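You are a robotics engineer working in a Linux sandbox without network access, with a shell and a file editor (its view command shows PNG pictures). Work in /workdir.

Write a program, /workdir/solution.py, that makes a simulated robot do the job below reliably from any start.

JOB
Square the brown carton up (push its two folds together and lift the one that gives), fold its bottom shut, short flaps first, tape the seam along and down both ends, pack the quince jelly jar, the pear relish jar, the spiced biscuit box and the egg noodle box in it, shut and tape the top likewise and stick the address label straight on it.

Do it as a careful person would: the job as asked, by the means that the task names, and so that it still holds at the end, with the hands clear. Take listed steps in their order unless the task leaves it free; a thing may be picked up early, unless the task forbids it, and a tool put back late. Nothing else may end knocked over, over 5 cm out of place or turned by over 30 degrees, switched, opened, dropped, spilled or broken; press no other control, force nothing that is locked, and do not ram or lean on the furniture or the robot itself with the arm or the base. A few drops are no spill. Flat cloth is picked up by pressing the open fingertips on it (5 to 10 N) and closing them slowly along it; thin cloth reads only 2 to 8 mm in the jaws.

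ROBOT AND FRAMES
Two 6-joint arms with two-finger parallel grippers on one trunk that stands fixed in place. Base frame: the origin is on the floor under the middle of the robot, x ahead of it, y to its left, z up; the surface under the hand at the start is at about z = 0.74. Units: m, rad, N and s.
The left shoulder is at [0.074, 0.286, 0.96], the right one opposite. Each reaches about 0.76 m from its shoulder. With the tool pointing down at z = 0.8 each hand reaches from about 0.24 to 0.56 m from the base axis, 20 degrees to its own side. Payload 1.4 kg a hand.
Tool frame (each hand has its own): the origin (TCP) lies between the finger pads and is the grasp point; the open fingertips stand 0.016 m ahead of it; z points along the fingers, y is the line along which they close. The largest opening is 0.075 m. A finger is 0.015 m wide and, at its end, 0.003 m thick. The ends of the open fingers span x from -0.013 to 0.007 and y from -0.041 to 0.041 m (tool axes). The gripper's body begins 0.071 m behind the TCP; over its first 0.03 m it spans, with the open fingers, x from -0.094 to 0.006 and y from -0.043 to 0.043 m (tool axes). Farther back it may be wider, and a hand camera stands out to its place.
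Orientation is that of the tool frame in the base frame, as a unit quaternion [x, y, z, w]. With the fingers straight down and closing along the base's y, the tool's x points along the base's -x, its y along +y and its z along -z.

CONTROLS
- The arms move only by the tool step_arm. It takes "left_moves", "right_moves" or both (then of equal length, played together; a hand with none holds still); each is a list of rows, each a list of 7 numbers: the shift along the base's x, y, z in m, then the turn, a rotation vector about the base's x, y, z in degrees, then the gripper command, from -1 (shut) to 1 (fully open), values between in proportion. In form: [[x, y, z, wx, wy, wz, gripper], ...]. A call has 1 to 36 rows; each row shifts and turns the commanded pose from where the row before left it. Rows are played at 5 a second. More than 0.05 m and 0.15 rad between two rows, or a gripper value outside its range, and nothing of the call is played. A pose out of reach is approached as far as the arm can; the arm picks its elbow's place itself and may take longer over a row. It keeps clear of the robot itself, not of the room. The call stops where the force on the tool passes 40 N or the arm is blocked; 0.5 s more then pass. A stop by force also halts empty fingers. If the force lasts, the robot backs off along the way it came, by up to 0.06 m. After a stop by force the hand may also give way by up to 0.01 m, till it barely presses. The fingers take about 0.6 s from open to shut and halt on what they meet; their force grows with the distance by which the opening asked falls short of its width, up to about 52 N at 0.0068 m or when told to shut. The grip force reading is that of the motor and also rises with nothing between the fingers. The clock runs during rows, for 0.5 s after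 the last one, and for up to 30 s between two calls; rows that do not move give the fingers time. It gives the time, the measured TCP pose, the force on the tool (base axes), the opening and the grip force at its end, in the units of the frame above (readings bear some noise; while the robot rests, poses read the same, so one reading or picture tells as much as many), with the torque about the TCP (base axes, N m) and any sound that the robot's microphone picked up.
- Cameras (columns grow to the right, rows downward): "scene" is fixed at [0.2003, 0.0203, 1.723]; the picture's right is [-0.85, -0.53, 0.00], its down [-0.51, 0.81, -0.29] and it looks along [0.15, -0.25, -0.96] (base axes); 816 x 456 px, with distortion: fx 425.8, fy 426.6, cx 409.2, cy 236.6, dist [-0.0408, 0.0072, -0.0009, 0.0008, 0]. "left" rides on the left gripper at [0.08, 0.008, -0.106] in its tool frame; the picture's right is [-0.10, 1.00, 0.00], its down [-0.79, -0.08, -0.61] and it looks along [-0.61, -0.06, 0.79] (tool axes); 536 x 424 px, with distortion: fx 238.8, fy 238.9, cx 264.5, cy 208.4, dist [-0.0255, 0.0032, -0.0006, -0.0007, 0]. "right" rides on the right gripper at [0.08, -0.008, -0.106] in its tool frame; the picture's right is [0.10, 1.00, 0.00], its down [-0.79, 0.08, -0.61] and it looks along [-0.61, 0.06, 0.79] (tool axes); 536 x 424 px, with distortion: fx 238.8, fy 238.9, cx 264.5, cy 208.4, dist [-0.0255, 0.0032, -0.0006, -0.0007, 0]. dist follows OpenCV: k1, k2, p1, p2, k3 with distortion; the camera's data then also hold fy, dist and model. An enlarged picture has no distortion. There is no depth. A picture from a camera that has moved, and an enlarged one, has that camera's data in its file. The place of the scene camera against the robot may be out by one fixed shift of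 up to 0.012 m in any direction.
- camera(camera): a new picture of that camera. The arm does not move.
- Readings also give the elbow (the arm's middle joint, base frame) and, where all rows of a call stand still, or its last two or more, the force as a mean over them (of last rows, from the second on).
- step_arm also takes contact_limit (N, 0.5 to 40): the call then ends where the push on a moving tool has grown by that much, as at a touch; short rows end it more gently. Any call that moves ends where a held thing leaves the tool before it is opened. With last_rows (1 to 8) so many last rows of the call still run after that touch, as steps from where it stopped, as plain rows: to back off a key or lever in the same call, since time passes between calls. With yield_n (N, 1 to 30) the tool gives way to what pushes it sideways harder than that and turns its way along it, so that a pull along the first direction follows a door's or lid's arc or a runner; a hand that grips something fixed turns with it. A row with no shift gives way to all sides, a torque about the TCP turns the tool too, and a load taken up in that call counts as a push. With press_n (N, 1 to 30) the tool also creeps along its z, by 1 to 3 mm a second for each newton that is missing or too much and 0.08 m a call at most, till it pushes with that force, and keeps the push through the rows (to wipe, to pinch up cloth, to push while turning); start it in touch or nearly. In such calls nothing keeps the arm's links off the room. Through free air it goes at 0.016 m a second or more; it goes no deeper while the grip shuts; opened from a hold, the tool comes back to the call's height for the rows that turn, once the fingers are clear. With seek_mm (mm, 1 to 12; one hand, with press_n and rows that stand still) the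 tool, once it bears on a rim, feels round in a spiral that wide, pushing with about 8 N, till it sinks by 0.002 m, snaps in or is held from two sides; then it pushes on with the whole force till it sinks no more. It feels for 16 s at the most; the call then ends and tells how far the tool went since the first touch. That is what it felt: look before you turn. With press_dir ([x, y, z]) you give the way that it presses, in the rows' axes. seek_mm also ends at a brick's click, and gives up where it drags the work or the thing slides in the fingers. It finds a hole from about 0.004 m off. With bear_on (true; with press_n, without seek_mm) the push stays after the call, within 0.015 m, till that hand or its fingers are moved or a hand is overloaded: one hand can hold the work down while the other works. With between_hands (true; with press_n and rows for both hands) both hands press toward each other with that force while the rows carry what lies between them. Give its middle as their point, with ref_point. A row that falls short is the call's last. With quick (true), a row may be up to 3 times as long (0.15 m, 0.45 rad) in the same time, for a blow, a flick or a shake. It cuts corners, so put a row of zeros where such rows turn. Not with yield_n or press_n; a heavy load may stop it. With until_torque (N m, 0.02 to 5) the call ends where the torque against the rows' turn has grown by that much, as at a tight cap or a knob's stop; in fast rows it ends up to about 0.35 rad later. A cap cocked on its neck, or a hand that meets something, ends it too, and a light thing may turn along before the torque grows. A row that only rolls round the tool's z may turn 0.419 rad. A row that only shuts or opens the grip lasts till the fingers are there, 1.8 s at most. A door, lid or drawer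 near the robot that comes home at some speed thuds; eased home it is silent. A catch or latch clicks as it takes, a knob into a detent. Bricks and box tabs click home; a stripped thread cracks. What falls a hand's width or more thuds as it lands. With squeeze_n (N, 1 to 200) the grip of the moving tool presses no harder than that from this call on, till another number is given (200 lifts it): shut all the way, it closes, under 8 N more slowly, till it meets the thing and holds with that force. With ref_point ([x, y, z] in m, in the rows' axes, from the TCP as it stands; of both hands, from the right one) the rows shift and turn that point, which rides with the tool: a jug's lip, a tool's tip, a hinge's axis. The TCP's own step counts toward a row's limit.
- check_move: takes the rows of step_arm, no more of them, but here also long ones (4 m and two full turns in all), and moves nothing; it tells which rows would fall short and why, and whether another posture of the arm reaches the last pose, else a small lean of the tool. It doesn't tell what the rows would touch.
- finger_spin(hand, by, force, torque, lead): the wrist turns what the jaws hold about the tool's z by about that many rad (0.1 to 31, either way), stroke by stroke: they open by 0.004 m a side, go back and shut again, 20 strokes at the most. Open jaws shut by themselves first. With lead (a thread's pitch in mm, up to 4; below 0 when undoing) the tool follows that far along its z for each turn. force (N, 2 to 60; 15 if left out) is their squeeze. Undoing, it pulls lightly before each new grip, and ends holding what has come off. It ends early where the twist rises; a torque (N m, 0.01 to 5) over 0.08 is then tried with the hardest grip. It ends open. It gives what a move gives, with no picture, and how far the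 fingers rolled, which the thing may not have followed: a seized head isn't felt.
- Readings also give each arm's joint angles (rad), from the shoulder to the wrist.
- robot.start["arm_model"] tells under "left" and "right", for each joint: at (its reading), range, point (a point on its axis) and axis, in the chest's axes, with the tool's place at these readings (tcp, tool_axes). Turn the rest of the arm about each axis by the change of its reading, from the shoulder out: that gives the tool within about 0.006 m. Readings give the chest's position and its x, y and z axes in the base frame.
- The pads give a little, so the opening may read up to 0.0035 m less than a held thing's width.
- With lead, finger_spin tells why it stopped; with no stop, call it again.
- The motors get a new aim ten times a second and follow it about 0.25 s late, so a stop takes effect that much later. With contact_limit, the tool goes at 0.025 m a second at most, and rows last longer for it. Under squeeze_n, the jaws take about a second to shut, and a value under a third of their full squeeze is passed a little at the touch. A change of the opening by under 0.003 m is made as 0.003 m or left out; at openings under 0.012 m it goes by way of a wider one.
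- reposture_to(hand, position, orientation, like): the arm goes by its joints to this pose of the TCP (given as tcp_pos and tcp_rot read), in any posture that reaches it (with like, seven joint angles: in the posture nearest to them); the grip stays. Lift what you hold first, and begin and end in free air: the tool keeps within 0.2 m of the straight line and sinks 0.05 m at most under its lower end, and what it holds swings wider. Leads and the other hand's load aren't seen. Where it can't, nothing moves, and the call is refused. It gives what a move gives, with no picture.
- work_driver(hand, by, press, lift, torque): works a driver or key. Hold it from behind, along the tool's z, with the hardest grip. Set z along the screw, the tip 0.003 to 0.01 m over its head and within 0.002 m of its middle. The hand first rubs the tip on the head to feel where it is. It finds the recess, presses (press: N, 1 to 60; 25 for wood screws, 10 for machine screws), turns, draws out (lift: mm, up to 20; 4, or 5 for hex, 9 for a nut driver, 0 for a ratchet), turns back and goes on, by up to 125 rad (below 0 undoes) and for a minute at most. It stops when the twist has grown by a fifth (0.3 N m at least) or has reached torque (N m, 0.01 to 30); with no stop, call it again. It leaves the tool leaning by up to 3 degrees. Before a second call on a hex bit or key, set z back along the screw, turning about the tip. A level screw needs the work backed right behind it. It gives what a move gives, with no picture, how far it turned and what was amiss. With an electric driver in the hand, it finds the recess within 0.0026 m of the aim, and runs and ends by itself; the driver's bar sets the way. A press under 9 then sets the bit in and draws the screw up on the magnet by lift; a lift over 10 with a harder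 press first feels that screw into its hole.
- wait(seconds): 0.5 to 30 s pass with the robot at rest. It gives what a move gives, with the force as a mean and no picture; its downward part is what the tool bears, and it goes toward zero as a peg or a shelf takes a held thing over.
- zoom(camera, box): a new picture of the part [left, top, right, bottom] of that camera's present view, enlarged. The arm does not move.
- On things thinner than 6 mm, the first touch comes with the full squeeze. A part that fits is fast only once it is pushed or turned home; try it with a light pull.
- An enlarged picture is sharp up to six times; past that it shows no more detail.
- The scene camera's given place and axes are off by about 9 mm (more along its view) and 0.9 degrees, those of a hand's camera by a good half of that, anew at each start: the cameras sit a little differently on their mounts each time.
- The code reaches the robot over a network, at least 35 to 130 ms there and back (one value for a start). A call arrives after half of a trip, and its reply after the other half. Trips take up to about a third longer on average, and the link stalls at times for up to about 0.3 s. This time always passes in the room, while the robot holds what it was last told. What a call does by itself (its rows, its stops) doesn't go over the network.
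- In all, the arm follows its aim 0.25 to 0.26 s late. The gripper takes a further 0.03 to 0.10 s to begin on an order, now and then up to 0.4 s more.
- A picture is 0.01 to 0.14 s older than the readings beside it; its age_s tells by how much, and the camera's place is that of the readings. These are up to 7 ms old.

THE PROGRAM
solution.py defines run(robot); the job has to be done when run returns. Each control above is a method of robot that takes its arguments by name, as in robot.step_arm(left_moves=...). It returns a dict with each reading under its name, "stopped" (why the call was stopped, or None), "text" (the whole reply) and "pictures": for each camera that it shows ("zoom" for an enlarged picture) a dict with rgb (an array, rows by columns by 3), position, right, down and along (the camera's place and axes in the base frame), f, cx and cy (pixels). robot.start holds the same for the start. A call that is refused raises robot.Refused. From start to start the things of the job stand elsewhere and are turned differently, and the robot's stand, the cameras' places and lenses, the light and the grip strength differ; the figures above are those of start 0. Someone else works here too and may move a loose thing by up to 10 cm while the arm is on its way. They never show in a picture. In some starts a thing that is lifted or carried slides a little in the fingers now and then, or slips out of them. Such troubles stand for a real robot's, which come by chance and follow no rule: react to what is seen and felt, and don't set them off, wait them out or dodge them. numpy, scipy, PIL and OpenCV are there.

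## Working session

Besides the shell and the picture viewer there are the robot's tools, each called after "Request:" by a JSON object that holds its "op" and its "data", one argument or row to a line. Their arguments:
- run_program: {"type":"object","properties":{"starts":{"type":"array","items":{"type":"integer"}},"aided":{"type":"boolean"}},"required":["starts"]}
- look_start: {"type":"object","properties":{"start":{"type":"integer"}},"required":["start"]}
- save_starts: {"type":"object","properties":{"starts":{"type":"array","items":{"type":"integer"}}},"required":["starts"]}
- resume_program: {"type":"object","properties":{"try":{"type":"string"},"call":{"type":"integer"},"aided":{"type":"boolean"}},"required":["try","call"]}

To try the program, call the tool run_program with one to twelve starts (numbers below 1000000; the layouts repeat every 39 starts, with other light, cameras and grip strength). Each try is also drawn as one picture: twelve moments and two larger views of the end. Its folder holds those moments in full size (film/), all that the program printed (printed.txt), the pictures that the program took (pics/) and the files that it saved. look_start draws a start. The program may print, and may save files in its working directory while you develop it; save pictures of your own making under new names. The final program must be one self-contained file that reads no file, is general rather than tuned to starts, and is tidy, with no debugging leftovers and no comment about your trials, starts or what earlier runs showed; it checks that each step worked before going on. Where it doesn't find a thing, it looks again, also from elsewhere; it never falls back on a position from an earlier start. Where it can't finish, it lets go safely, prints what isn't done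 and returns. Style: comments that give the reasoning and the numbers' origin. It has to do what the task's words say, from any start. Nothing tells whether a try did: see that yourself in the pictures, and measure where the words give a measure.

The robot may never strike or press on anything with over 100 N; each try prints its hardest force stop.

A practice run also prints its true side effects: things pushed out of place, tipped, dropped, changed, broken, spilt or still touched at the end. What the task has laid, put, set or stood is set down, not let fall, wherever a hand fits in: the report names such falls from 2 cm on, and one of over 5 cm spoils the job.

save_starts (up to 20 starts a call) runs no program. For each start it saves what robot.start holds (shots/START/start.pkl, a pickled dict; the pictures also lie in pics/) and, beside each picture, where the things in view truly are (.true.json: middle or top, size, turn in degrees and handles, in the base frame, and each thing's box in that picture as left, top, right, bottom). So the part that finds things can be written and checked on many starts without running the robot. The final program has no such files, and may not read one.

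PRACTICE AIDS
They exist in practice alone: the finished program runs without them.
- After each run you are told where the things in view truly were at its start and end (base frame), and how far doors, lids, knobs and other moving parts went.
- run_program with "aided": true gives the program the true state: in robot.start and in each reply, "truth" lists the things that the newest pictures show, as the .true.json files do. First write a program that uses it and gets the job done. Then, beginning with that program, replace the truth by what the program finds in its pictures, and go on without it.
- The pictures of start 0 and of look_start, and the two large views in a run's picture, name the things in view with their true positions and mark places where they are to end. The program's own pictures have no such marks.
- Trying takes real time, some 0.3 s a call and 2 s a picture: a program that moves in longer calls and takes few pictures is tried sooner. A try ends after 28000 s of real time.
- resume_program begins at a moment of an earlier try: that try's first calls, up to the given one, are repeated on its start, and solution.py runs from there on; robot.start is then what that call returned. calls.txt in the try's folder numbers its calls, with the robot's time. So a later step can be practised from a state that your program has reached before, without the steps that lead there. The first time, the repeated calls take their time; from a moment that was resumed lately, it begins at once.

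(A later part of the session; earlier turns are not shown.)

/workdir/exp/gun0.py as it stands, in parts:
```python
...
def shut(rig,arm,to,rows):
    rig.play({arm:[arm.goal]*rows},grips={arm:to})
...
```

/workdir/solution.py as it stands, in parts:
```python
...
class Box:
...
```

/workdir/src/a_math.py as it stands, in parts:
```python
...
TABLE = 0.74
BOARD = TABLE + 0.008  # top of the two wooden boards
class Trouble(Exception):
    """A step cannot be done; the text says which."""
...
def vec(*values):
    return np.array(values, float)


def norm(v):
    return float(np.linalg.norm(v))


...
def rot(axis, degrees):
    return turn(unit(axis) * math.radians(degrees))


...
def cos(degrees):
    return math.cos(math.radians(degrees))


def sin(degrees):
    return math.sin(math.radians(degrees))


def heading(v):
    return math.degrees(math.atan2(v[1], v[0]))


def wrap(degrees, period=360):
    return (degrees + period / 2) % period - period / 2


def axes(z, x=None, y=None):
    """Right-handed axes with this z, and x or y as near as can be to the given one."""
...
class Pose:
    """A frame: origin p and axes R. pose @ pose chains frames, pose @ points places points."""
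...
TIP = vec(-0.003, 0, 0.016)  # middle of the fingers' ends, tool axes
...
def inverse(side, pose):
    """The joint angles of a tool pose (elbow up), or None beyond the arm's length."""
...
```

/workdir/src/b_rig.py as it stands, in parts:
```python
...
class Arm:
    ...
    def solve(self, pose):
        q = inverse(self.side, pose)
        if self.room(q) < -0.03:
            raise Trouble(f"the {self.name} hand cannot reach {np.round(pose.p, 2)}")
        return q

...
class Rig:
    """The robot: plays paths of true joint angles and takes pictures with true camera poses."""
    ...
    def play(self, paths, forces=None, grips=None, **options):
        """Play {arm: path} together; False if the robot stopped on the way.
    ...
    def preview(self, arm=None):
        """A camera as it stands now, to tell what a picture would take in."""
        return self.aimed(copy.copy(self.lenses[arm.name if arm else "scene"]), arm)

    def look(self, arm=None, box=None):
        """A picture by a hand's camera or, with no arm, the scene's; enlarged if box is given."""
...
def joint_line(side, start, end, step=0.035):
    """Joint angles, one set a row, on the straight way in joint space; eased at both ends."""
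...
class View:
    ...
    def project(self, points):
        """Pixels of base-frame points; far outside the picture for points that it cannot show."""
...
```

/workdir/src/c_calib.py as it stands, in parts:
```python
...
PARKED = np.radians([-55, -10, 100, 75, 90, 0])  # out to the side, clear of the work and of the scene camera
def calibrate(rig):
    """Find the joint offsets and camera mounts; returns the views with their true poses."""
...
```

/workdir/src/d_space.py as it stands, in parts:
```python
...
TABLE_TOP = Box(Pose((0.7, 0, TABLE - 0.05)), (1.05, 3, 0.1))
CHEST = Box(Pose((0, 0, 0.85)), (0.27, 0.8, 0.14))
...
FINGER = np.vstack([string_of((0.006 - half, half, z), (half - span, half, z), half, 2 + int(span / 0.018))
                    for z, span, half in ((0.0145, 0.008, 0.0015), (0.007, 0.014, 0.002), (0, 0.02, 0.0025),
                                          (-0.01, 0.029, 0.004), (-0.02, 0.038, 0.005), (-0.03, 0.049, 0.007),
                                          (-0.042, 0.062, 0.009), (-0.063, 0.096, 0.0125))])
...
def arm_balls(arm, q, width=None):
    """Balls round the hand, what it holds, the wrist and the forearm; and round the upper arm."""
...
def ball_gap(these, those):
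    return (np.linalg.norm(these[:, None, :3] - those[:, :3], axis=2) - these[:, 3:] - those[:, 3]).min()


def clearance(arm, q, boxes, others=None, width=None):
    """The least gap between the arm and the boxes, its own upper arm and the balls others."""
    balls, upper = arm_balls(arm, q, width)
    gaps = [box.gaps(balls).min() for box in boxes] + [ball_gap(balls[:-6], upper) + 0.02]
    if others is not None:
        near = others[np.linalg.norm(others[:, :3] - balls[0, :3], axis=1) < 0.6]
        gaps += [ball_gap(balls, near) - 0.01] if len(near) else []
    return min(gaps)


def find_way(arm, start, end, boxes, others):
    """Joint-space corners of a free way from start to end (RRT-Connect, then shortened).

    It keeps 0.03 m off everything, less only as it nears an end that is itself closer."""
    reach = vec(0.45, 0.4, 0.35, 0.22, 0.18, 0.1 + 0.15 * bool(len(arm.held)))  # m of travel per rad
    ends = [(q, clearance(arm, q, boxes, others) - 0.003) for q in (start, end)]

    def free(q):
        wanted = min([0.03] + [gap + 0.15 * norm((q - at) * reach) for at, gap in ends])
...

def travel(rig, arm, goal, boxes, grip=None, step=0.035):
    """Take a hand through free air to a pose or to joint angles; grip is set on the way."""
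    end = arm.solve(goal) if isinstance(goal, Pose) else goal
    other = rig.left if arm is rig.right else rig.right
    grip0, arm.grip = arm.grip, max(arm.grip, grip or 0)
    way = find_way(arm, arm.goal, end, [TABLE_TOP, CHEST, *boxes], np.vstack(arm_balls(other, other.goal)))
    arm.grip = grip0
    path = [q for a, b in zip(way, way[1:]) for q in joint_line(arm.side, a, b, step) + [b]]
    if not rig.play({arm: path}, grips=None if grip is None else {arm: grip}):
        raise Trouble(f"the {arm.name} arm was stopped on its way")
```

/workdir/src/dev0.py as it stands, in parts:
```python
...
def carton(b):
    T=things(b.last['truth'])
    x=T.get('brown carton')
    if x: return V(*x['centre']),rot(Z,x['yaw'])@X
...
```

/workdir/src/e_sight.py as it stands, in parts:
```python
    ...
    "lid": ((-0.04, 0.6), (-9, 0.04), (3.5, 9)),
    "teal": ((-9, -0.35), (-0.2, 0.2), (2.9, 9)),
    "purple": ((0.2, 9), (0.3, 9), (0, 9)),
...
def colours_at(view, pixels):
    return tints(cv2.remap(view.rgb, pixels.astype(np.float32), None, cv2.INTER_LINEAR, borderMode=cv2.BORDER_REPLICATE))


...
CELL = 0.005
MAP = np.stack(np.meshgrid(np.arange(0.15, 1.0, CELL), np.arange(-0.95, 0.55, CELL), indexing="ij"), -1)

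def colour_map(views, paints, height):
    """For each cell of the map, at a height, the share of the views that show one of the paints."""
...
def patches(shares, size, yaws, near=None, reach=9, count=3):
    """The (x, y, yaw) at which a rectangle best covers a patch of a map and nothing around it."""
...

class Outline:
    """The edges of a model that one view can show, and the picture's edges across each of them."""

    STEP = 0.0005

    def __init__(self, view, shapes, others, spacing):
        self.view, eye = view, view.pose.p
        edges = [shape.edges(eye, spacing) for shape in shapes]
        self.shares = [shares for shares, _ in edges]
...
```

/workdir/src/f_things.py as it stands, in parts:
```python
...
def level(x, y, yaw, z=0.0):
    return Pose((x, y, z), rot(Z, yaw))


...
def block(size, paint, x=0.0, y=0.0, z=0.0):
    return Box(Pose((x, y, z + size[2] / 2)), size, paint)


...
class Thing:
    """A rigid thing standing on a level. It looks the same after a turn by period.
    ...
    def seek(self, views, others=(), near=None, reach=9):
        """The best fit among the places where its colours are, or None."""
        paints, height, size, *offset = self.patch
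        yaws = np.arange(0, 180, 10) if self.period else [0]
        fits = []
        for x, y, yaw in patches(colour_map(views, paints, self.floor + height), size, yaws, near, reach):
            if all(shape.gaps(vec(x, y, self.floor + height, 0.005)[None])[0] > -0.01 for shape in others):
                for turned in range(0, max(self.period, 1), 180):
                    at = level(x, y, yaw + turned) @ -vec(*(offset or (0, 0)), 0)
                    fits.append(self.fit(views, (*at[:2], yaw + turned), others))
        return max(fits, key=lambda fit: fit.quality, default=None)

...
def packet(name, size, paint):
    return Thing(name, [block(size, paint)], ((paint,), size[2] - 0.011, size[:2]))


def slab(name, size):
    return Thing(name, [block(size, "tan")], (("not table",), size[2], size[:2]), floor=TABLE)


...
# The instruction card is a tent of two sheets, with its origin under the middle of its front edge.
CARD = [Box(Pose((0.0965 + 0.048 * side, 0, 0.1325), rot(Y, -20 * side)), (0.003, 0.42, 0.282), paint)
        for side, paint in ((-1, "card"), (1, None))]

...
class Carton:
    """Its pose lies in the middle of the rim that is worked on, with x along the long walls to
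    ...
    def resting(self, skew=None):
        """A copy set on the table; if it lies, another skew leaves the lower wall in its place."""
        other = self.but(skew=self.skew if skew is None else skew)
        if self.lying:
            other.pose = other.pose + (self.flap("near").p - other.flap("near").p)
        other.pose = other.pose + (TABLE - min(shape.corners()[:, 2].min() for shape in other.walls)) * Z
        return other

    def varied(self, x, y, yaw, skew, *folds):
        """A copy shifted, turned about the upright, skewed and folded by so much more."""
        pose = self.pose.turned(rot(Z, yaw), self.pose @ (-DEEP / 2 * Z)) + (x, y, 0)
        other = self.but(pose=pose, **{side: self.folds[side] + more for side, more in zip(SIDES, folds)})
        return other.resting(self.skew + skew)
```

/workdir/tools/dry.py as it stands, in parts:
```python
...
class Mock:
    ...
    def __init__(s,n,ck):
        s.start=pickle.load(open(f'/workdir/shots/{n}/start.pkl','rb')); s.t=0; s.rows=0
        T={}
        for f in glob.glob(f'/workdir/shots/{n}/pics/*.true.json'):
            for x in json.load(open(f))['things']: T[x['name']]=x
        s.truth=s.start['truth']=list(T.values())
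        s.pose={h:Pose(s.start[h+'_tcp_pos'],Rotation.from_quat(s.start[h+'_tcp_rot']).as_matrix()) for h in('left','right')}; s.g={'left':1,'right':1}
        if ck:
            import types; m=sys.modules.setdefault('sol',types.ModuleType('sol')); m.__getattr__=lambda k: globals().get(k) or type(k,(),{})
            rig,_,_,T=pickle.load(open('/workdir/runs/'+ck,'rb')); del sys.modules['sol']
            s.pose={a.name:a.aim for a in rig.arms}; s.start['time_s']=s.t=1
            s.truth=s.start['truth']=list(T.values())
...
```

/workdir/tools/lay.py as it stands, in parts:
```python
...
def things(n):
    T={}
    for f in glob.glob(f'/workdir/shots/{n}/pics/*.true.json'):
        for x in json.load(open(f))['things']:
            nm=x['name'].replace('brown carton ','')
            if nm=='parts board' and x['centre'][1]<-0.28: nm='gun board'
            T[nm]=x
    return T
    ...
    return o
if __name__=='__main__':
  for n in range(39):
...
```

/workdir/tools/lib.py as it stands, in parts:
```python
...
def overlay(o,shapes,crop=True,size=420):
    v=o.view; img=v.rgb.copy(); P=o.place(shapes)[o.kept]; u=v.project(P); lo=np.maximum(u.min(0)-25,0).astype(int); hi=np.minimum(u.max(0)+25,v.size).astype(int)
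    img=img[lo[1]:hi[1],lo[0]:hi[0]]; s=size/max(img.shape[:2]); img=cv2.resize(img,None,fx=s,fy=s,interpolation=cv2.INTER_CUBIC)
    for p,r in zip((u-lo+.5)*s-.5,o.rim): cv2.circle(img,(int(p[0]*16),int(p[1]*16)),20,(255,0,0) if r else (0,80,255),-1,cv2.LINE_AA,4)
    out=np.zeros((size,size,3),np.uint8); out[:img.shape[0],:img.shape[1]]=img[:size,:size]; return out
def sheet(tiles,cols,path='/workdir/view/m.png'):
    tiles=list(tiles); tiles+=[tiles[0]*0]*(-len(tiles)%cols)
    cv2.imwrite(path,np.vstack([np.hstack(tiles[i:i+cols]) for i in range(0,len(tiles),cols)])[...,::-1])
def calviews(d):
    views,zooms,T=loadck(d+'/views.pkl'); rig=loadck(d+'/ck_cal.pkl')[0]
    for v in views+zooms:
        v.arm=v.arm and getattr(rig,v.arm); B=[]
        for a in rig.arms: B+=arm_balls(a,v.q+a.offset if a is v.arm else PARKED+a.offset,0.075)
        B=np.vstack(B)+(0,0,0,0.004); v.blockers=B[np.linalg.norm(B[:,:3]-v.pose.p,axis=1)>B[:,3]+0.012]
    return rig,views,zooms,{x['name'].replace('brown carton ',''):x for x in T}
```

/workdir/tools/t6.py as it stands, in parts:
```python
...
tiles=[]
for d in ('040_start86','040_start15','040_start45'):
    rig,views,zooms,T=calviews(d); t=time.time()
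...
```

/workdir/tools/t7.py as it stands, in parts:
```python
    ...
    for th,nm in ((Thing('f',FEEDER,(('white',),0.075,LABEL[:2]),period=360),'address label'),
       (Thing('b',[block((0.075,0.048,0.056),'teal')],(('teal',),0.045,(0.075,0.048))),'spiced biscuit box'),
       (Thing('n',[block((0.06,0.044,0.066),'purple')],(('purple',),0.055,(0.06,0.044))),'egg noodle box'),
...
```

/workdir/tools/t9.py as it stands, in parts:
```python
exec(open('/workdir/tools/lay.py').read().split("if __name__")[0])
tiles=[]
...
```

View /workdir/view/m.png

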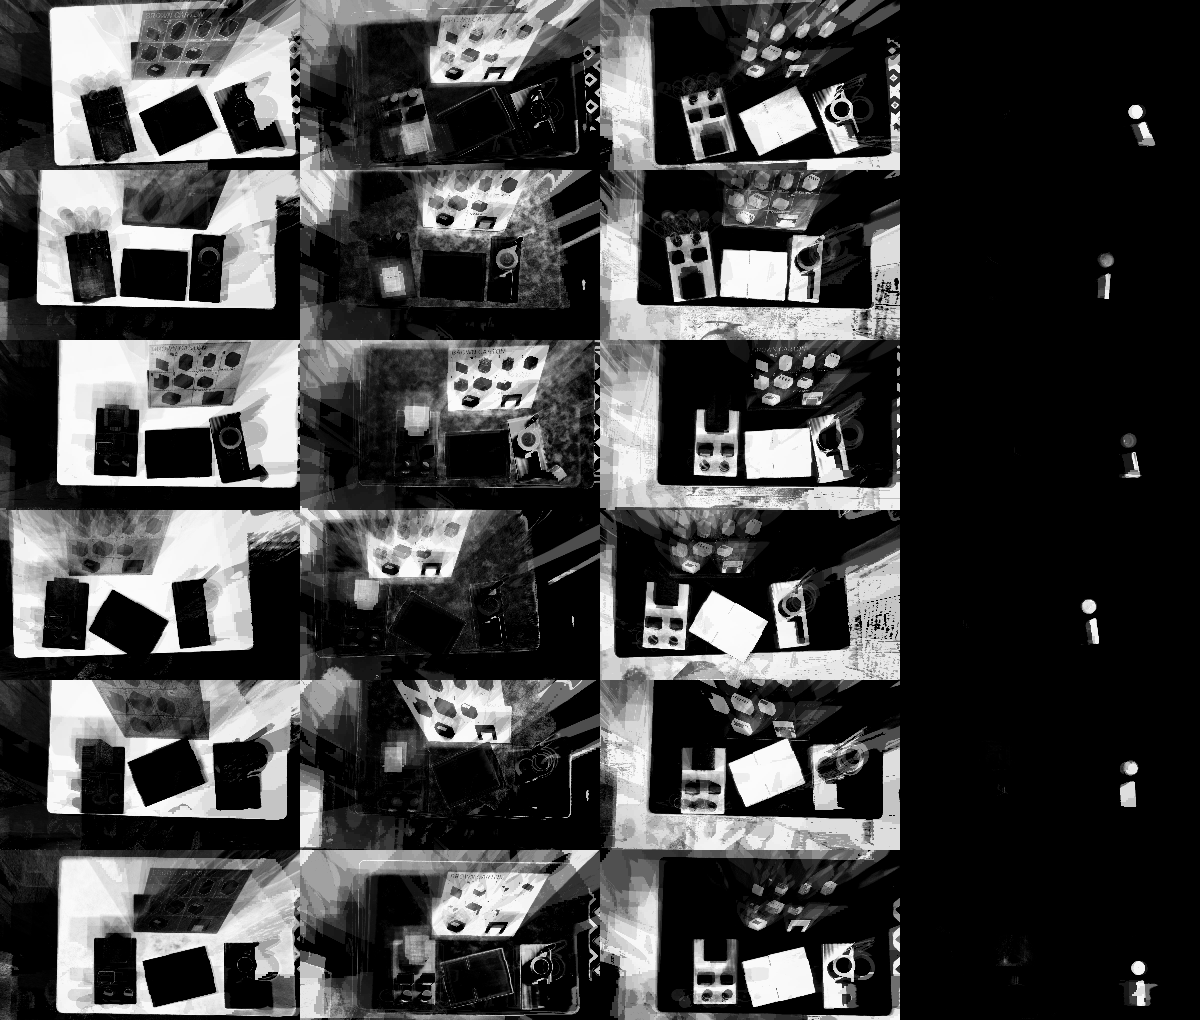

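```bash
cd /workdir; python3 - <<'EOF'
p='/workdir/src/d_space.py'; s=open(p).read()
a=s.index('def clearance('); b=s.index('def find_way(')
s=s[:a]+'''def clearance(arm, q, boxes, others=None, width=None, touched=()):
    """The least gap between the arm and the boxes, its own upper arm and the balls others.

    The fingertips may meet the boxes touched; from there on the gap has to open like a cone."""
    balls, upper = arm_balls(arm, q, width)
    gaps = [box.gaps(balls).min() for box in boxes] + [ball_gap(balls[:-6], upper) + 0.02]
    if others is not None:
        near = others[np.linalg.norm(others[:, :3] - balls[0, :3], axis=1) < 0.6]
        gaps += [ball_gap(balls, near) - 0.01] if len(near) else []
    behind = np.ones(len(balls))
    behind[:2 * len(FINGER)] = np.tile(TIP[2] - FINGER[:, 2], 2)
    gaps += [(box.gaps(balls) * np.maximum(1, 0.07 / behind))[behind > 0.02].min() for box in touched]
    return min(gaps)


'''+s[b:]
a=s.index('\n\ndef travel(')
s=s[:a].rstrip('\n')+'\n'
open(p,'w').write(s)
EOF
cat > src/g_shop.py <<'EOF'


# ---------------------------------------------------------------- the robot at its table

def lean(azimuth, tilt, roll=0):
    """Tool axes that point tilt degrees off straight down toward an azimuth; unrolled, the camera is behind."""
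    ahead = rot(Z, azimuth) @ X
    return axes(ahead * sin(tilt) - Z * cos(tilt), x=-ahead * cos(tilt) - Z * sin(tilt)) @ rot(Z, -roll)


def at_point(point, R, at):
    """The pose with axes R that brings its point at to a point of the room."""
    return Pose(point - R @ at, R)


def foremost(R, direction, width=0.0):
    """The point of the fingers' ends (tool axes) that leads when they go in a direction."""
    corners = np.array([[x, y * (width / 2 + 0.003), TIP[2]] for x in (-0.008, 0.006) for y in (1, -1)])
    ahead = corners @ R.T @ direction
    return corners[ahead > ahead.max() - 0.0005].mean(0)


def bearing(arm, point):
    return heading(point - vec(0.06, -0.3 * arm.side, 0))


def steps(start, end, step):
    """Values after start up to end, at most step apart."""
    return np.linspace(start, end, 2 + int(abs(end - start) / step))[1:]


SEEN = 0.3  # share of its edges from which a thing counts as found; chance fits stay below it


class Shop:
    """The robot and what it knows of the things before it."""

    def __init__(self, robot):
        self.rig = Rig(robot)
        self.left, self.right = self.rig.arms
        self.goods = [packet("the biscuit box", (0.075, 0.048, 0.056), "teal"),
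                      packet("the noodle box", (0.06, 0.044, 0.066), "purple"), jar(), jar()]
        self.feeder = Thing("the label feeder", FEEDER, (("white",), 0.075, LABEL[:2]), period=360)
        self.gun = Thing("the tape gun", GUN, (("blue",), 0.045, (0.12, 0.035), -0.094, -0.0175), period=360)
        self.card = Thing("the card", CARD, (("card",), 0.01, (0.19, 0.42), 0.095, 0), TABLE, 360)
        self.board = slab("the parts board", (0.21, 0.33, 0.008))
        self.gun_board = slab("the tape gun's board", (0.15, 0.33, 0.008))
        self.things = [*self.goods, self.feeder, self.gun, self.card, self.board, self.gun_board]
        self.carton = self.edge = None

    def room(self, *without):
        """The shapes of all things but the carton and those named."""
        return [shape for thing in self.things if thing not in without for shape in thing.shapes]

    def all(self, *without):
        return self.room(*without) + (self.carton.shapes if self.carton else [])

    def mate(self, arm):
        """Balls round the other arm."""
        other = self.left if arm is self.right else self.right
        return np.vstack(arm_balls(other, other.goal))

    # ---- moving

    def choose(self, arm, options, boxes=None, width=0.0, mate=True):
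        """The key of the option (key, stations) that leaves the joints and the hand the most room.

        A station is a pose, followed by the boxes that the fingertips may touch in it."""
        boxes = [CHEST, *(self.room() if boxes is None else boxes)]
        others = self.mate(arm) if mate is True else None if mate is False else mate
        reached = []
        for key, stations in options:
            postures = [inverse(arm.side, pose) for pose, *_ in stations]
            reached.append((min(map(arm.room, postures)), key, stations, postures))
        best = -0.6, None
        for room, key, stations, postures in sorted(reached, key=lambda r: -r[0]):
            score = 1.0 + min(room, 0.4) if room > 0.15 else 1.15 * room / 0.15
            for q, (_, *touched) in zip(postures, stations):
                if room < 0 or score <= best[0]:
                    break
                gap = clearance(arm, q, boxes, others, width, [TABLE_TOP, *touched])
                score = min(score, 1.0 + 10 * (gap - 0.012) if gap > 0.012 else gap / 0.012)
            else:
                best = max(best, (score, key), key=lambda b: b[0])
        if best[1] is None:
            raise Trouble(f"the {arm.name} hand has no room to work")
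        self.score = best[0]
        return best[1]

    def go(self, arm, goal, grip=None, boxes=None):
        """Take a hand through free air to a pose or to joint angles; grip is set on the way."""
        end = arm.solve(goal) if isinstance(goal, Pose) else goal
        grip0, arm.grip = arm.grip, max(arm.grip, grip or 0)
        way = find_way(arm, arm.goal, end, [TABLE_TOP, CHEST, *(self.all() if boxes is None else boxes)], self.mate(arm))
        arm.grip = grip0
        path = [q for a, b in zip(way, way[1:]) for q in joint_line(arm.side, a, b) + [b]]
        if not self.rig.play({arm: path}, grips=None if grip is None else {arm: grip}):
            raise Trouble(f"the {arm.name} arm was stopped on its way")

    def park(self, arm):
        self.go(arm, PARKED + arm.offset)

    def face(self, arm, point, distance=0.2, turned=0):
        """Point a free hand at a place, which its camera then sees above the fingers."""
        options = []
        for azimuth in range(-40, 41, 20):
            for tilt in (15, 30, 45, 60):
                R = lean(bearing(arm, point) + turned + azimuth, tilt)
                options += [(pose, [(pose,)]) for pose in (at_point(point, R @ rot(Z, a), distance * Z) for a in (-90, 0, 90))]
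        self.go(arm, self.choose(arm, options, self.all(), arm.grip))

    # ---- looking

    def glance(self, point, radius):
        """Pictures of a place by each camera that has it in view; the scene's is enlarged."""
        views = []
        for arm in (None, *self.rig.arms):
            lens = self.rig.preview(arm)
            middle, depth = lens.project(point), (point - lens.pose.p) @ lens.pose.R[:, 2]
            half = radius * lens.f / max(depth, 0.05)
            if depth > 0.03 and (np.abs(middle - np.divide(lens.size, 2)) < np.divide(lens.size, 2) + half / 2).all():
                box = np.r_[np.maximum(middle - half, 0), np.minimum(middle + half, lens.size)]
                if arm is None or depth < 0.6:
                    views.append(self.rig.look(arm, None if arm else box))
        return views

    def viewpoints(self, point, arms):
        """Pictures of a place as the cameras stand, and then more and more by the free arms."""
        views = self.glance(point, 0.2)
        yield views
        for turned in (0, -45, 45):
            for arm in arms:
                try:
                    self.face(arm, point, 0.24, turned)
                except Trouble:
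                    continue
                views = views + self.glance(point, 0.2)
                yield views

    def survey(self):
        """Calibrate, and find the table's front edge and all that stands on it."""
        views = calibrate(self.rig)
        self.find_edge(views)
        flat = Thing("the carton", [block((0.325, 0.238, 0.009), "tan")], (("tan",), 0.009, (0.325, 0.238)), TABLE)
        # Where a thing is not found in the pictures so far, the hands look over the table part by part.
        places = [(arm, vec(x, y, TABLE)) for x in (0.42, 0.6)
                  for arm, y in ((self.right, -0.55), (self.left, 0.1), (self.right, -0.2))]
        for thing in self.things + [flat]:
            on_it = {self.board: [self.feeder, *self.goods], self.gun_board: [self.gun]}.get(thing)
            near = (np.mean([each.pose.p for each in on_it], 0), 0.08) if on_it else ()
            while not (fit := thing.seek(views, self.room(), *near)) or fit.quality < SEEN:
                if not places:
                    raise Trouble(f"{thing.name} is not to be seen")
                arm, place = places.pop(0)
                self.face(arm, place, 0.3)
                views += self.glance(place, 0.25)
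            thing.put(fit)
        # Flat, the carton lies on a long wall to the left and a short one to the right, 2 degrees from shut.
        x, y, yaw = flat.place
        pose = level(x, y, wrap(yaw + 90, 180) - 90) @ Pose(-DEEP / 2 * Y, rot(X, 90))
        self.carton = Carton(pose, 88).resting()

    def find_edge(self, views):
        """The line where the table's colour begins, as a frame with x pointing onto the table."""
        shares = colour_map(views, ("table",), TABLE).ravel()
        best = []
        for yaw in np.arange(-6, 6.1, 0.5):
            rows = ((MAP @ vec(cos(yaw), sin(yaw))).ravel() / CELL).astype(int)
            means = np.bincount(rows, shares) / (np.bincount(rows) + 20)
            best += [(means[k:k + 3].sum() - means[k - 3:k].sum(), k, yaw) for k in range(25, 85)]
        _, row, yaw = max(best)
        self.edge = Pose(R=rot(Z, yaw)) @ Pose((row * CELL, 0, TABLE))

    def front(self, y):
        """The x of the table's front edge."""
        return (self.edge.p @ self.edge.R[:, 0] - y * self.edge.R[1, 0]) / self.edge.R[0, 0]

    def find(self, thing, *arms):
        """Look where a thing is now, with the free arms if need be; True if it is where it was."""
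        before, others = thing.place, self.all(thing)
        for views in self.viewpoints(thing.pose.p, arms):
            fit = thing.fit(views, before, others)
            if fit.quality < 1.5 * SEEN:
                sought = thing.seek(views, others, before, 0.25)
                fit = sought if sought and sought.quality > fit.quality + 0.05 else fit
            if fit.quality > SEEN and fit.doubt[:2].max() < 0.002:
                thing.put(fit)
                return norm(fit.values[:2] - before[:2]) < 0.015
        raise Trouble(f"{thing.name} is not to be seen")

    def fit_carton(self, views, shift, skew, folds):
        """Fit the carton's place (within about shift), its skew and its flaps (within so many degrees)."""
        spread = [shift, shift, 400 * shift, skew] + [folds.get(side, 0.01) for side in SIDES]
        return Fit(lambda values: self.carton.varied(*values).shapes, np.zeros(8), spread, views, self.room(), 0.01)

    def see_carton(self, *arms, shift=0.008, skew=0.01, **folds):
        """Look how the carton is now, with the free arms if need be."""
        middle = self.carton.pose @ (-0.3 * DEEP * Z)
        for views in self.viewpoints(middle, arms):
            fit = self.fit_carton(views, shift, skew, folds)
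            for wider in (0.02, 0.035, 0.05):
                if fit.quality < 1.3 * SEEN:
                    fit = max(fit, self.fit_carton(views, wider, 2 * skew, folds), key=lambda f: f.quality)
            self.fit = fit
            if fit.quality > SEEN and fit.doubt[:2].max() < 0.002 and fit.doubt[2:4].max() < 1.5:
                self.carton = self.carton.varied(*fit.values)
                return self.carton
        raise Trouble("the carton is not to be seen")
EOF
cat > tools/t10.py <<'EOF'
exec(open('/workdir/tools/lay.py').read().split("if __name__")[0])
tiles=[]
class FakeShop(Shop):
    def face(s,*a): print('   FACE',a[1]); 
    def glance(s,*a): return []
for d in sys.argv[1:]:
    rig,views,zooms,T=calviews(d); n=int(d.split('start')[1])%39; T={**things(n),**T}; V=views
    class Rb: start=pickle.load(open(f'/workdir/shots/{n}/start.pkl','rb'))
    s=FakeShop(Rb); calibrate=lambda r: V
    _put=Thing.put
    def put(th,f): _put(th,f); print('  ',th.name,f.values.round(3),'q %.2f'%f.quality,f.doubt.round(4))
    Thing.put=put; t=time.time()
    try: s.survey()
    except Trouble as e: print('TROUBLE',e); Thing.put=_put; continue
    Thing.put=_put
    print(d,'edge',s.front(-0.2),heading(s.edge.R[:,0]),'%.1fs'%(time.time()-t))
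    t=time.time(); f=s.fit_carton(zooms[:2],0.008,0.01,{}); print('  carton',f.values[:4].round(4),f.quality,f.doubt[:4],'%.1fs'%(time.time()-t))
    tiles.append(overlay(f.outlines[0],s.carton.varied(*f.values).shapes,size=420))
    o=Outline(views[0],s.room(),[],0.01); tiles.append(overlay(o,s.room(),size=420))
sheet(tiles,4)
EOF
python3 tools/t10.py 040_start{11,45,15,70,86,23}
```

```text
   the biscuit box [  0.436  -0.035 104.093] q 0.50 [0.0004 0.0004 0.7565]
   the noodle box [  0.411   0.072 103.423] q 0.69 [0.0003 0.0004 0.8435]
   a jar [ 0.518 -0.012  0.773] q 0.48 [0.0005 0.0004 7.9998]
   a jar [ 0.518 -0.012  0.704] q 0.47 [0.0005 0.0004 7.9998]
   the label feeder [  0.309  -0.013 193.595] q 0.59 [0.0003 0.0003 0.3129]
   the tape gun [ 0.411 -0.646 21.543] q 0.50 [0.0007 0.0007 0.5482]
   the card [ 0.603 -0.321  1.48 ] q 0.43 [0.0003 0.0004 0.1279]
   the parts board [  0.379   0.005 103.456] q 0.55 [0.0004 0.0002 0.1187]
   the tape gun's board [  0.407  -0.648 111.912] q 0.50 [0.0009 0.0006 0.3538]
   the carton [  0.395  -0.343 116.192] q 0.49 [0.0003 0.0003 0.1542]
040_start11 edge 0.18890367191109997 2.5 13.6s
  carton [-0.0015  0.0015 -0.2046 -0.002 ] 0.7739091126638226 [0.0003 0.0004 0.1506 0.01  ] 0.1s
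   FACE [ 0.42 -0.55  0.74]
   FACE [0.42 0.1  0.74]
   FACE [ 0.42 -0.2   0.74]
   FACE [ 0.6  -0.55  0.74]
   FACE [0.6  0.1  0.74]
   FACE [ 0.6  -0.2   0.74]
TROUBLE the biscuit box is not to be seen
   the biscuit box [ 0.442  0.018 89.109] q 0.43 [0.0004 0.0005 0.8497]
   the noodle box [ 0.438 -0.091 87.33 ] q 0.61 [0.0003 0.0004 0.8666]
   a jar [ 0.353 -0.077 -0.056] q 0.55 [0.0004 0.0005 7.9998]
   a jar [ 0.353 -0.077  0.017] q 0.55 [0.0004 0.0005 7.9998]
   the label feeder [ 0.559 -0.039 -2.633] q 0.52 [0.0003 0.0003 0.3404]
   the tape gun [ 0.463 -0.601 11.584] q 0.44 [0.0007 0.0006 0.4562]
   the card [ 0.666 -0.404  1.758] q 0.37 [0.0004 0.0004 0.1601]
   the parts board [ 0.485 -0.034 87.568] q 0.64 [0.0003 0.0002 0.1032]
   the tape gun's board [  0.457  -0.601 100.838] q 0.58 [0.0007 0.0004 0.2887]
   the carton [ 0.431 -0.344 92.888] q 0.56 [0.0002 0.0003 0.1314]
040_start15 edge 0.26826490760599725 -0.5 15.1s
  carton [-0.001   0.0015 -0.4256 -0.0027] 0.7593283270960096 [0.0003 0.0003 0.1396 0.01  ] 0.2s
   the biscuit box [ 0.428  0.272 85.916] q 0.49 [0.0004 0.0005 0.832 ]
   the noodle box [ 0.422  0.164 86.334] q 0.65 [0.0003 0.0004 0.8455]
   a jar [0.338 0.18  0.057] q 0.54 [0.0004 0.0005 7.9998]
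   a jar [ 0.338  0.18  -0.366] q 0.54 [0.0004 0.0005 7.9998]
   the label feeder [ 0.544  0.213 -3.72 ] q 0.61 [0.0003 0.0002 0.2937]
   the tape gun [ 0.483 -0.406  6.849] q 0.51 [0.0004 0.0004 0.3108]
   the card [  0.906   0.62  251.171] q 0.33 [0.0018 0.0056 1.3748]
   the parts board [ 0.469  0.218 86.067] q 0.69 [0.0003 0.0002 0.1055]
   the tape gun's board [ 0.476 -0.406 97.395] q 0.66 [0.0005 0.0003 0.1504]
   the carton [ 0.416 -0.095 60.185] q 0.53 [0.0002 0.0003 0.1173]
040_start70 edge 0.28215177858052554 2.0 15.2s
  carton [ 0.0002  0.0019 -0.3372 -0.0002] 0.6905316726563977 [0.0003 0.0003 0.1641 0.01  ] 0.1s
   the biscuit box [ 0.451  0.085 88.873] q 0.51 [0.0003 0.0004 0.7324]
   the noodle box [ 0.449 -0.025 88.422] q 0.62 [0.0004 0.0004 0.8405]
   a jar [ 0.365 -0.013 -0.603] q 0.55 [0.0004 0.0004 7.9998]
   a jar [ 0.364 -0.014  0.524] q 0.55 [0.0004 0.0004 7.9998]
   the label feeder [ 0.569  0.03  -1.171] q 0.70 [0.0003 0.0002 0.2966]
   the tape gun [ 0.521 -0.6    2.787] q 0.51 [0.0007 0.0007 0.497 ]
   FACE [ 0.42 -0.55  0.74]
   FACE [0.42 0.1  0.74]
   FACE [ 0.42 -0.2   0.74]
   FACE [ 0.6  -0.55  0.74]
   FACE [0.6  0.1  0.74]
   FACE [ 0.6  -0.2   0.74]
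TROUBLE the card is not to be seen
   the biscuit box [ 0.348  0.023 90.069] q 0.55 [0.0003 0.0005 0.6956]
   the noodle box [ 0.347 -0.085 90.101] q 0.70 [0.0003 0.0005 0.829 ]
   a jar [ 0.263 -0.076  0.679] q 0.50 [0.0005 0.0006 7.9999]
   a jar [ 0.263 -0.076 -0.049] q 0.51 [0.0005 0.0006 7.9999]
   the label feeder [ 0.466 -0.029 -0.316] q 0.55 [0.0003 0.0002 0.2899]
   the tape gun [ 0.375 -0.649  1.131] q 0.54 [0.0006 0.0006 0.4634]
   the card [ 0.585 -0.331 -1.216] q 0.39 [0.0003 0.0005 0.1402]
   the parts board [ 0.392 -0.028 89.702] q 0.55 [0.0004 0.0002 0.1205]
   the tape gun's board [ 0.368 -0.649 90.682] q 0.52 [0.0009 0.0005 0.3081]
   the carton [  0.363  -0.349 104.085] q 0.53 [0.0003 0.0003 0.1473]
040_start23 edge 0.17653640606225984 -1.0 11.3s
  carton [ 0.0006  0.0031 -0.845   0.0013] 0.6478706415960056 [0.0003 0.0004 0.1753 0.01  ] 0.1s
```

```bash
cd /workdir; python3 - <<'EOF'
p='/workdir/src/f_things.py'; s=open(p).read()
s=s.replace('vec(x, y, self.floor + height, 0.005)[None])[0] > -0.01 for','vec(x, y, self.floor + height / 2, 0)[None])[0] > -0.003 for')
s=s.replace('''CARD = [Box(Pose((0.0965 + 0.048 * side, 0, 0.1325), rot(Y, -20 * side)), (0.003, 0.42, 0.282), paint)
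        for side, paint in ((-1, "card"), (1, None))]''','''CARD = [Box(Pose((0.0965 + 0.048 * side, 0, 0.1325), rot(Y, -20 * side)), (0.003, 0.44, 0.282)) for side in (-1, 1)]''')
open(p,'w').write(s)
p='/workdir/src/e_sight.py'; s=open(p).read()
s=s.replace('''class Outline:''','''def border(shares, width, nearest, farthest):
    """The (x, y, yaw) of the line, about along y, behind which the shares rise the most, and by how much."""
    grid = np.stack(np.meshgrid(np.arange(-0.08, 0.081, CELL), np.arange(-width / 2, width / 2, CELL), indexing="ij"), -1)
    found = []
    for yaw in np.arange(-6, 6.1, 0.5):
        behind = grid @ vec(cos(yaw), sin(yaw))
        kernel = np.clip(behind / CELL, -1, 1) * (np.abs(behind) < 0.02)
        rise = cv2.filter2D(shares, -1, 2 * kernel / np.abs(kernel).sum(), borderType=cv2.BORDER_CONSTANT)
        rise[(MAP[..., 0] < nearest) | (MAP[..., 0] > farthest)] = 0
        found.append(((*MAP.reshape(-1, 2)[rise.argmax()], yaw), rise.max()))
    return max(found, key=lambda f: f[1])


class Outline:''').replace('np.arange(0.15, 1.0, CELL)','np.arange(0.1, 0.95, CELL)')
open(p,'w').write(s)
p='/workdir/src/g_shop.py'; s=open(p).read()
a=s.index('    def find_edge('); b=s.index('    def front(')
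s=s[:a]+s[b:]
s=s.replace('''        self.find_edge(views)
''','''        table = colour_map(views, ("table",), TABLE)
        self.edge = level(*border(table, 1.2, 0.1, 0.5)[0], TABLE)
        # The card stands beyond the boards, which are 0.33 m deep.
        line, rise = border(colour_map(views, ("card",), TABLE) - table, 0.42, self.front(0) + 0.3, self.front(0) + 0.6)
        self.card.pose = level(*line, TABLE) if rise > 0.25 else None
''').replace('for thing in self.things + [flat]:','for thing in (*self.goods, self.feeder, self.gun, self.board, self.gun_board, flat):')
s=s.replace('Thing("the card", CARD, (("card",), 0.01, (0.19, 0.42), 0.095, 0), TABLE, 360)','Thing("the card", CARD, None)')
open(p,'w').write(s)
p='/workdir/tools/t10.py'; s=open(p).read()
s=s.replace("print(d,'edge',","print(d,'card',s.card.pose and s.card.place,'edge',").replace("_put(th,f); print('  ',th.name,f.values.round(3),'q %.2f'%f.quality,f.doubt.round(4))","_put(th,f); print(th.name[-8:],'%.2f'%f.quality,f.values.round(3) if 'jar' in th.name else '',end=' | ')")
open(p,'w').write(s)
EOF
cat > tools/t11.py <<'EOF'
exec(open('/workdir/tools/lay.py').read().split("if __name__")[0])
rig,views,zooms,T=calviews('040_start45'); T={**things(6),**T}; c=T['spiced biscuit box']['centre']; print(c)
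th=packet("the biscuit box", (0.075, 0.048, 0.056), "teal"); m=colour_map(views,('teal',),BOARD+.045); print(m.max()); print(patches(m,(0.075,0.048),np.arange(0,180,10)))
f=th.seek(views); print(f and (f.values,f.quality)); f=th.fit(views,(c[0],c[1],99),spread=(.02,.02,8)); print(f.values,f.quality); th.put(f)
for o in f.outlines: print(o.view.arm and o.view.arm.name, colours_at(o.view,o.view.project(th.pose@np.array([[[0,0,0.056]]]))))
sheet([overlay(o,th.shapes,size=250) for o in f.outlines],5)
EOF
python3 tools/t11.py
```

```text
[0.58, 0.055, 0.776]
0.97744364
[array([ 0.575,  0.05 , 90.   ]), array([ 0.575,  0.01 , 90.   ]), array([ 0.57,  0.09, 90.  ])]
(array([ 0.5661,  0.0472, 97.5398]), 0.2872156597380984)
[ 0.5655  0.0475 97.2094] 0.2887014006040618
None [[[-0.7561 -0.1163  5.0999]]]
left [[[-0.7239 -0.0898  5.2883]]]
left [[[ 0.0785 -0.2283  3.8918]]]
left [[[0.     0.     5.5722]]]
left [[[-0.7885 -0.0898  5.2883]]]
left [[[-0.8037 -0.0912  5.1475]]]
left [[[-0.8037 -0.0976  5.1475]]]
left [[[-0.7636 -0.0875  5.2523]]]
left [[[-0.768  -0.0861  5.2679]]]
right [[[-0.8109 -0.1116  5.193 ]]]
right [[[-0.881  -0.1171  5.1985]]]
right [[[-0.8433 -0.1155  5.1059]]]
right [[[-0.8023 -0.1092  5.1591]]]
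right [[[-0.8642 -0.1061  5.0689]]]
```

View /workdir/view/m.png

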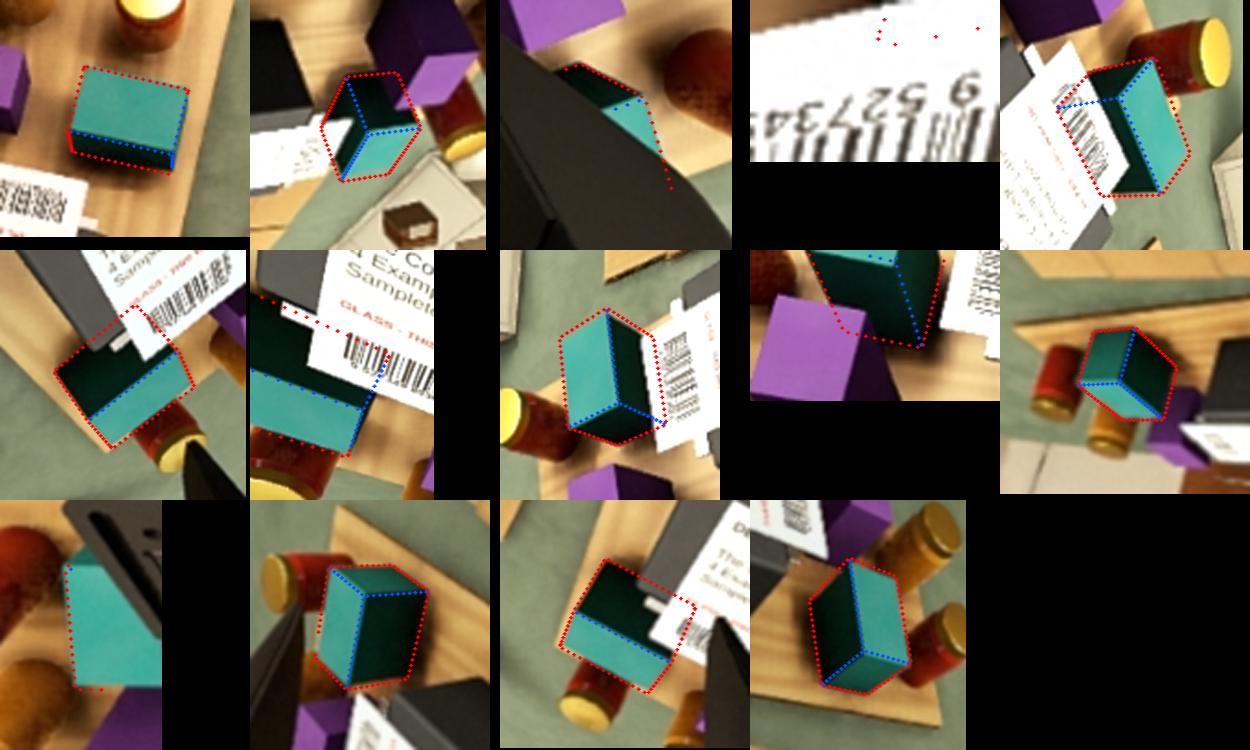

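```bash
cd /workdir; sed -i 's/"teal": ((-9, -0.35), (-0.2, 0.2), (2.9, 9))/"teal": ((-9, -0.35), (-0.55, 0.2), (2.4, 9))/' src/e_sight.py; sed -i 's/for thing in (\*self.goods, self.feeder, self.gun,/for thing in (self.feeder, *self.goods, self.gun,/' src/g_shop.py; python3 tools/t10.py 040_start{11,45,15,70,86,23}
```

```text
l feeder 0.59  | cuit box 0.61  | odle box 0.70  | a jar 0.48 [ 0.518 -0.012  0.956] | a jar 0.32 [ 0.404 -0.594  1.828] | tape gun 0.49  |    FACE [ 0.42 -0.55  0.74]
   FACE [0.42 0.1  0.74]
   FACE [ 0.42 -0.2   0.74]
   FACE [ 0.6  -0.55  0.74]
   FACE [0.6  0.1  0.74]
   FACE [ 0.6  -0.2   0.74]
TROUBLE the parts board is not to be seen
l feeder 0.70  | cuit box 0.47  | odle box 0.59  | a jar 0.47 [ 0.635  0.159 -0.038] | a jar 0.42 [ 0.648  0.064 -0.153] | tape gun 0.48  | ts board 0.61  | 's board 0.63  | e carton 0.55  | 040_start45 card [ 0.71  -0.275 -3.   ] edge 0.31543637662320556 -1.0 13.3s
  carton [-0.0006  0.0022 -0.2109 -0.0022] 0.6970639176532272 [0.0002 0.0003 0.1435 0.01  ] 0.1s
l feeder 0.53  | cuit box 0.48  | odle box 0.61  | a jar 0.55 [ 0.353 -0.077 -0.056] | a jar 0.48 [0.357 0.019 0.028] | tape gun 0.44  | ts board 0.64  | 's board 0.58  | e carton 0.56  | 040_start15 card [ 0.66  -0.405  2.5  ] edge 0.26622176149070637 -0.5 13.1s
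  carton [-0.0008  0.0015 -0.5333 -0.0025] 0.7604128028181621 [0.0003 0.0003 0.1383 0.01  ] 0.1s
l feeder 0.61  | cuit box 0.51  | odle box 0.65  | a jar 0.54 [0.338 0.18  0.057] | a jar 0.50 [0.344 0.275 2.674] | tape gun 0.51  | ts board 0.71  | 's board 0.66  | e carton 0.53  | 040_start70 card [ 0.67 -0.01  0.  ] edge 0.27866668079663365 2.0 12.9s
  carton [ 0.0002  0.0019 -0.3372 -0.0002] 0.6905316726563977 [0.0003 0.0003 0.1641 0.01  ] 0.1s
l feeder 0.70  | cuit box 0.55  | odle box 0.62  | a jar 0.55 [ 0.365 -0.013 -0.603] | a jar 0.48 [ 0.366  0.082 -0.018] | tape gun 0.51  | ts board 0.78  | 's board 0.66  | e carton 0.62  | 040_start86 card [ 0.705 -0.285 -1.5  ] edge 0.31709487372553513 -1.5000000000000002 11.8s
  carton [-0.0008 -0.0001 -0.4755 -0.0006] 0.6483219054310728 [0.0004 0.0004 0.2067 0.01  ] 0.1s
l feeder 0.55  | cuit box 0.55  | odle box 0.70  | a jar 0.50 [ 0.263 -0.076  0.679] | a jar 0.44 [ 0.264  0.02  -0.316] | tape gun 0.54  | ts board 0.57  | 's board 0.52  | e carton 0.53  | 040_start23 card [ 0.58  -0.335 -0.5  ] edge 0.17735643376530943 -1.0 10.5s
  carton [ 0.0006  0.0031 -0.845   0.0013] 0.6478706415960056 [0.0003 0.0004 0.1753 0.01  ] 0.1s
```

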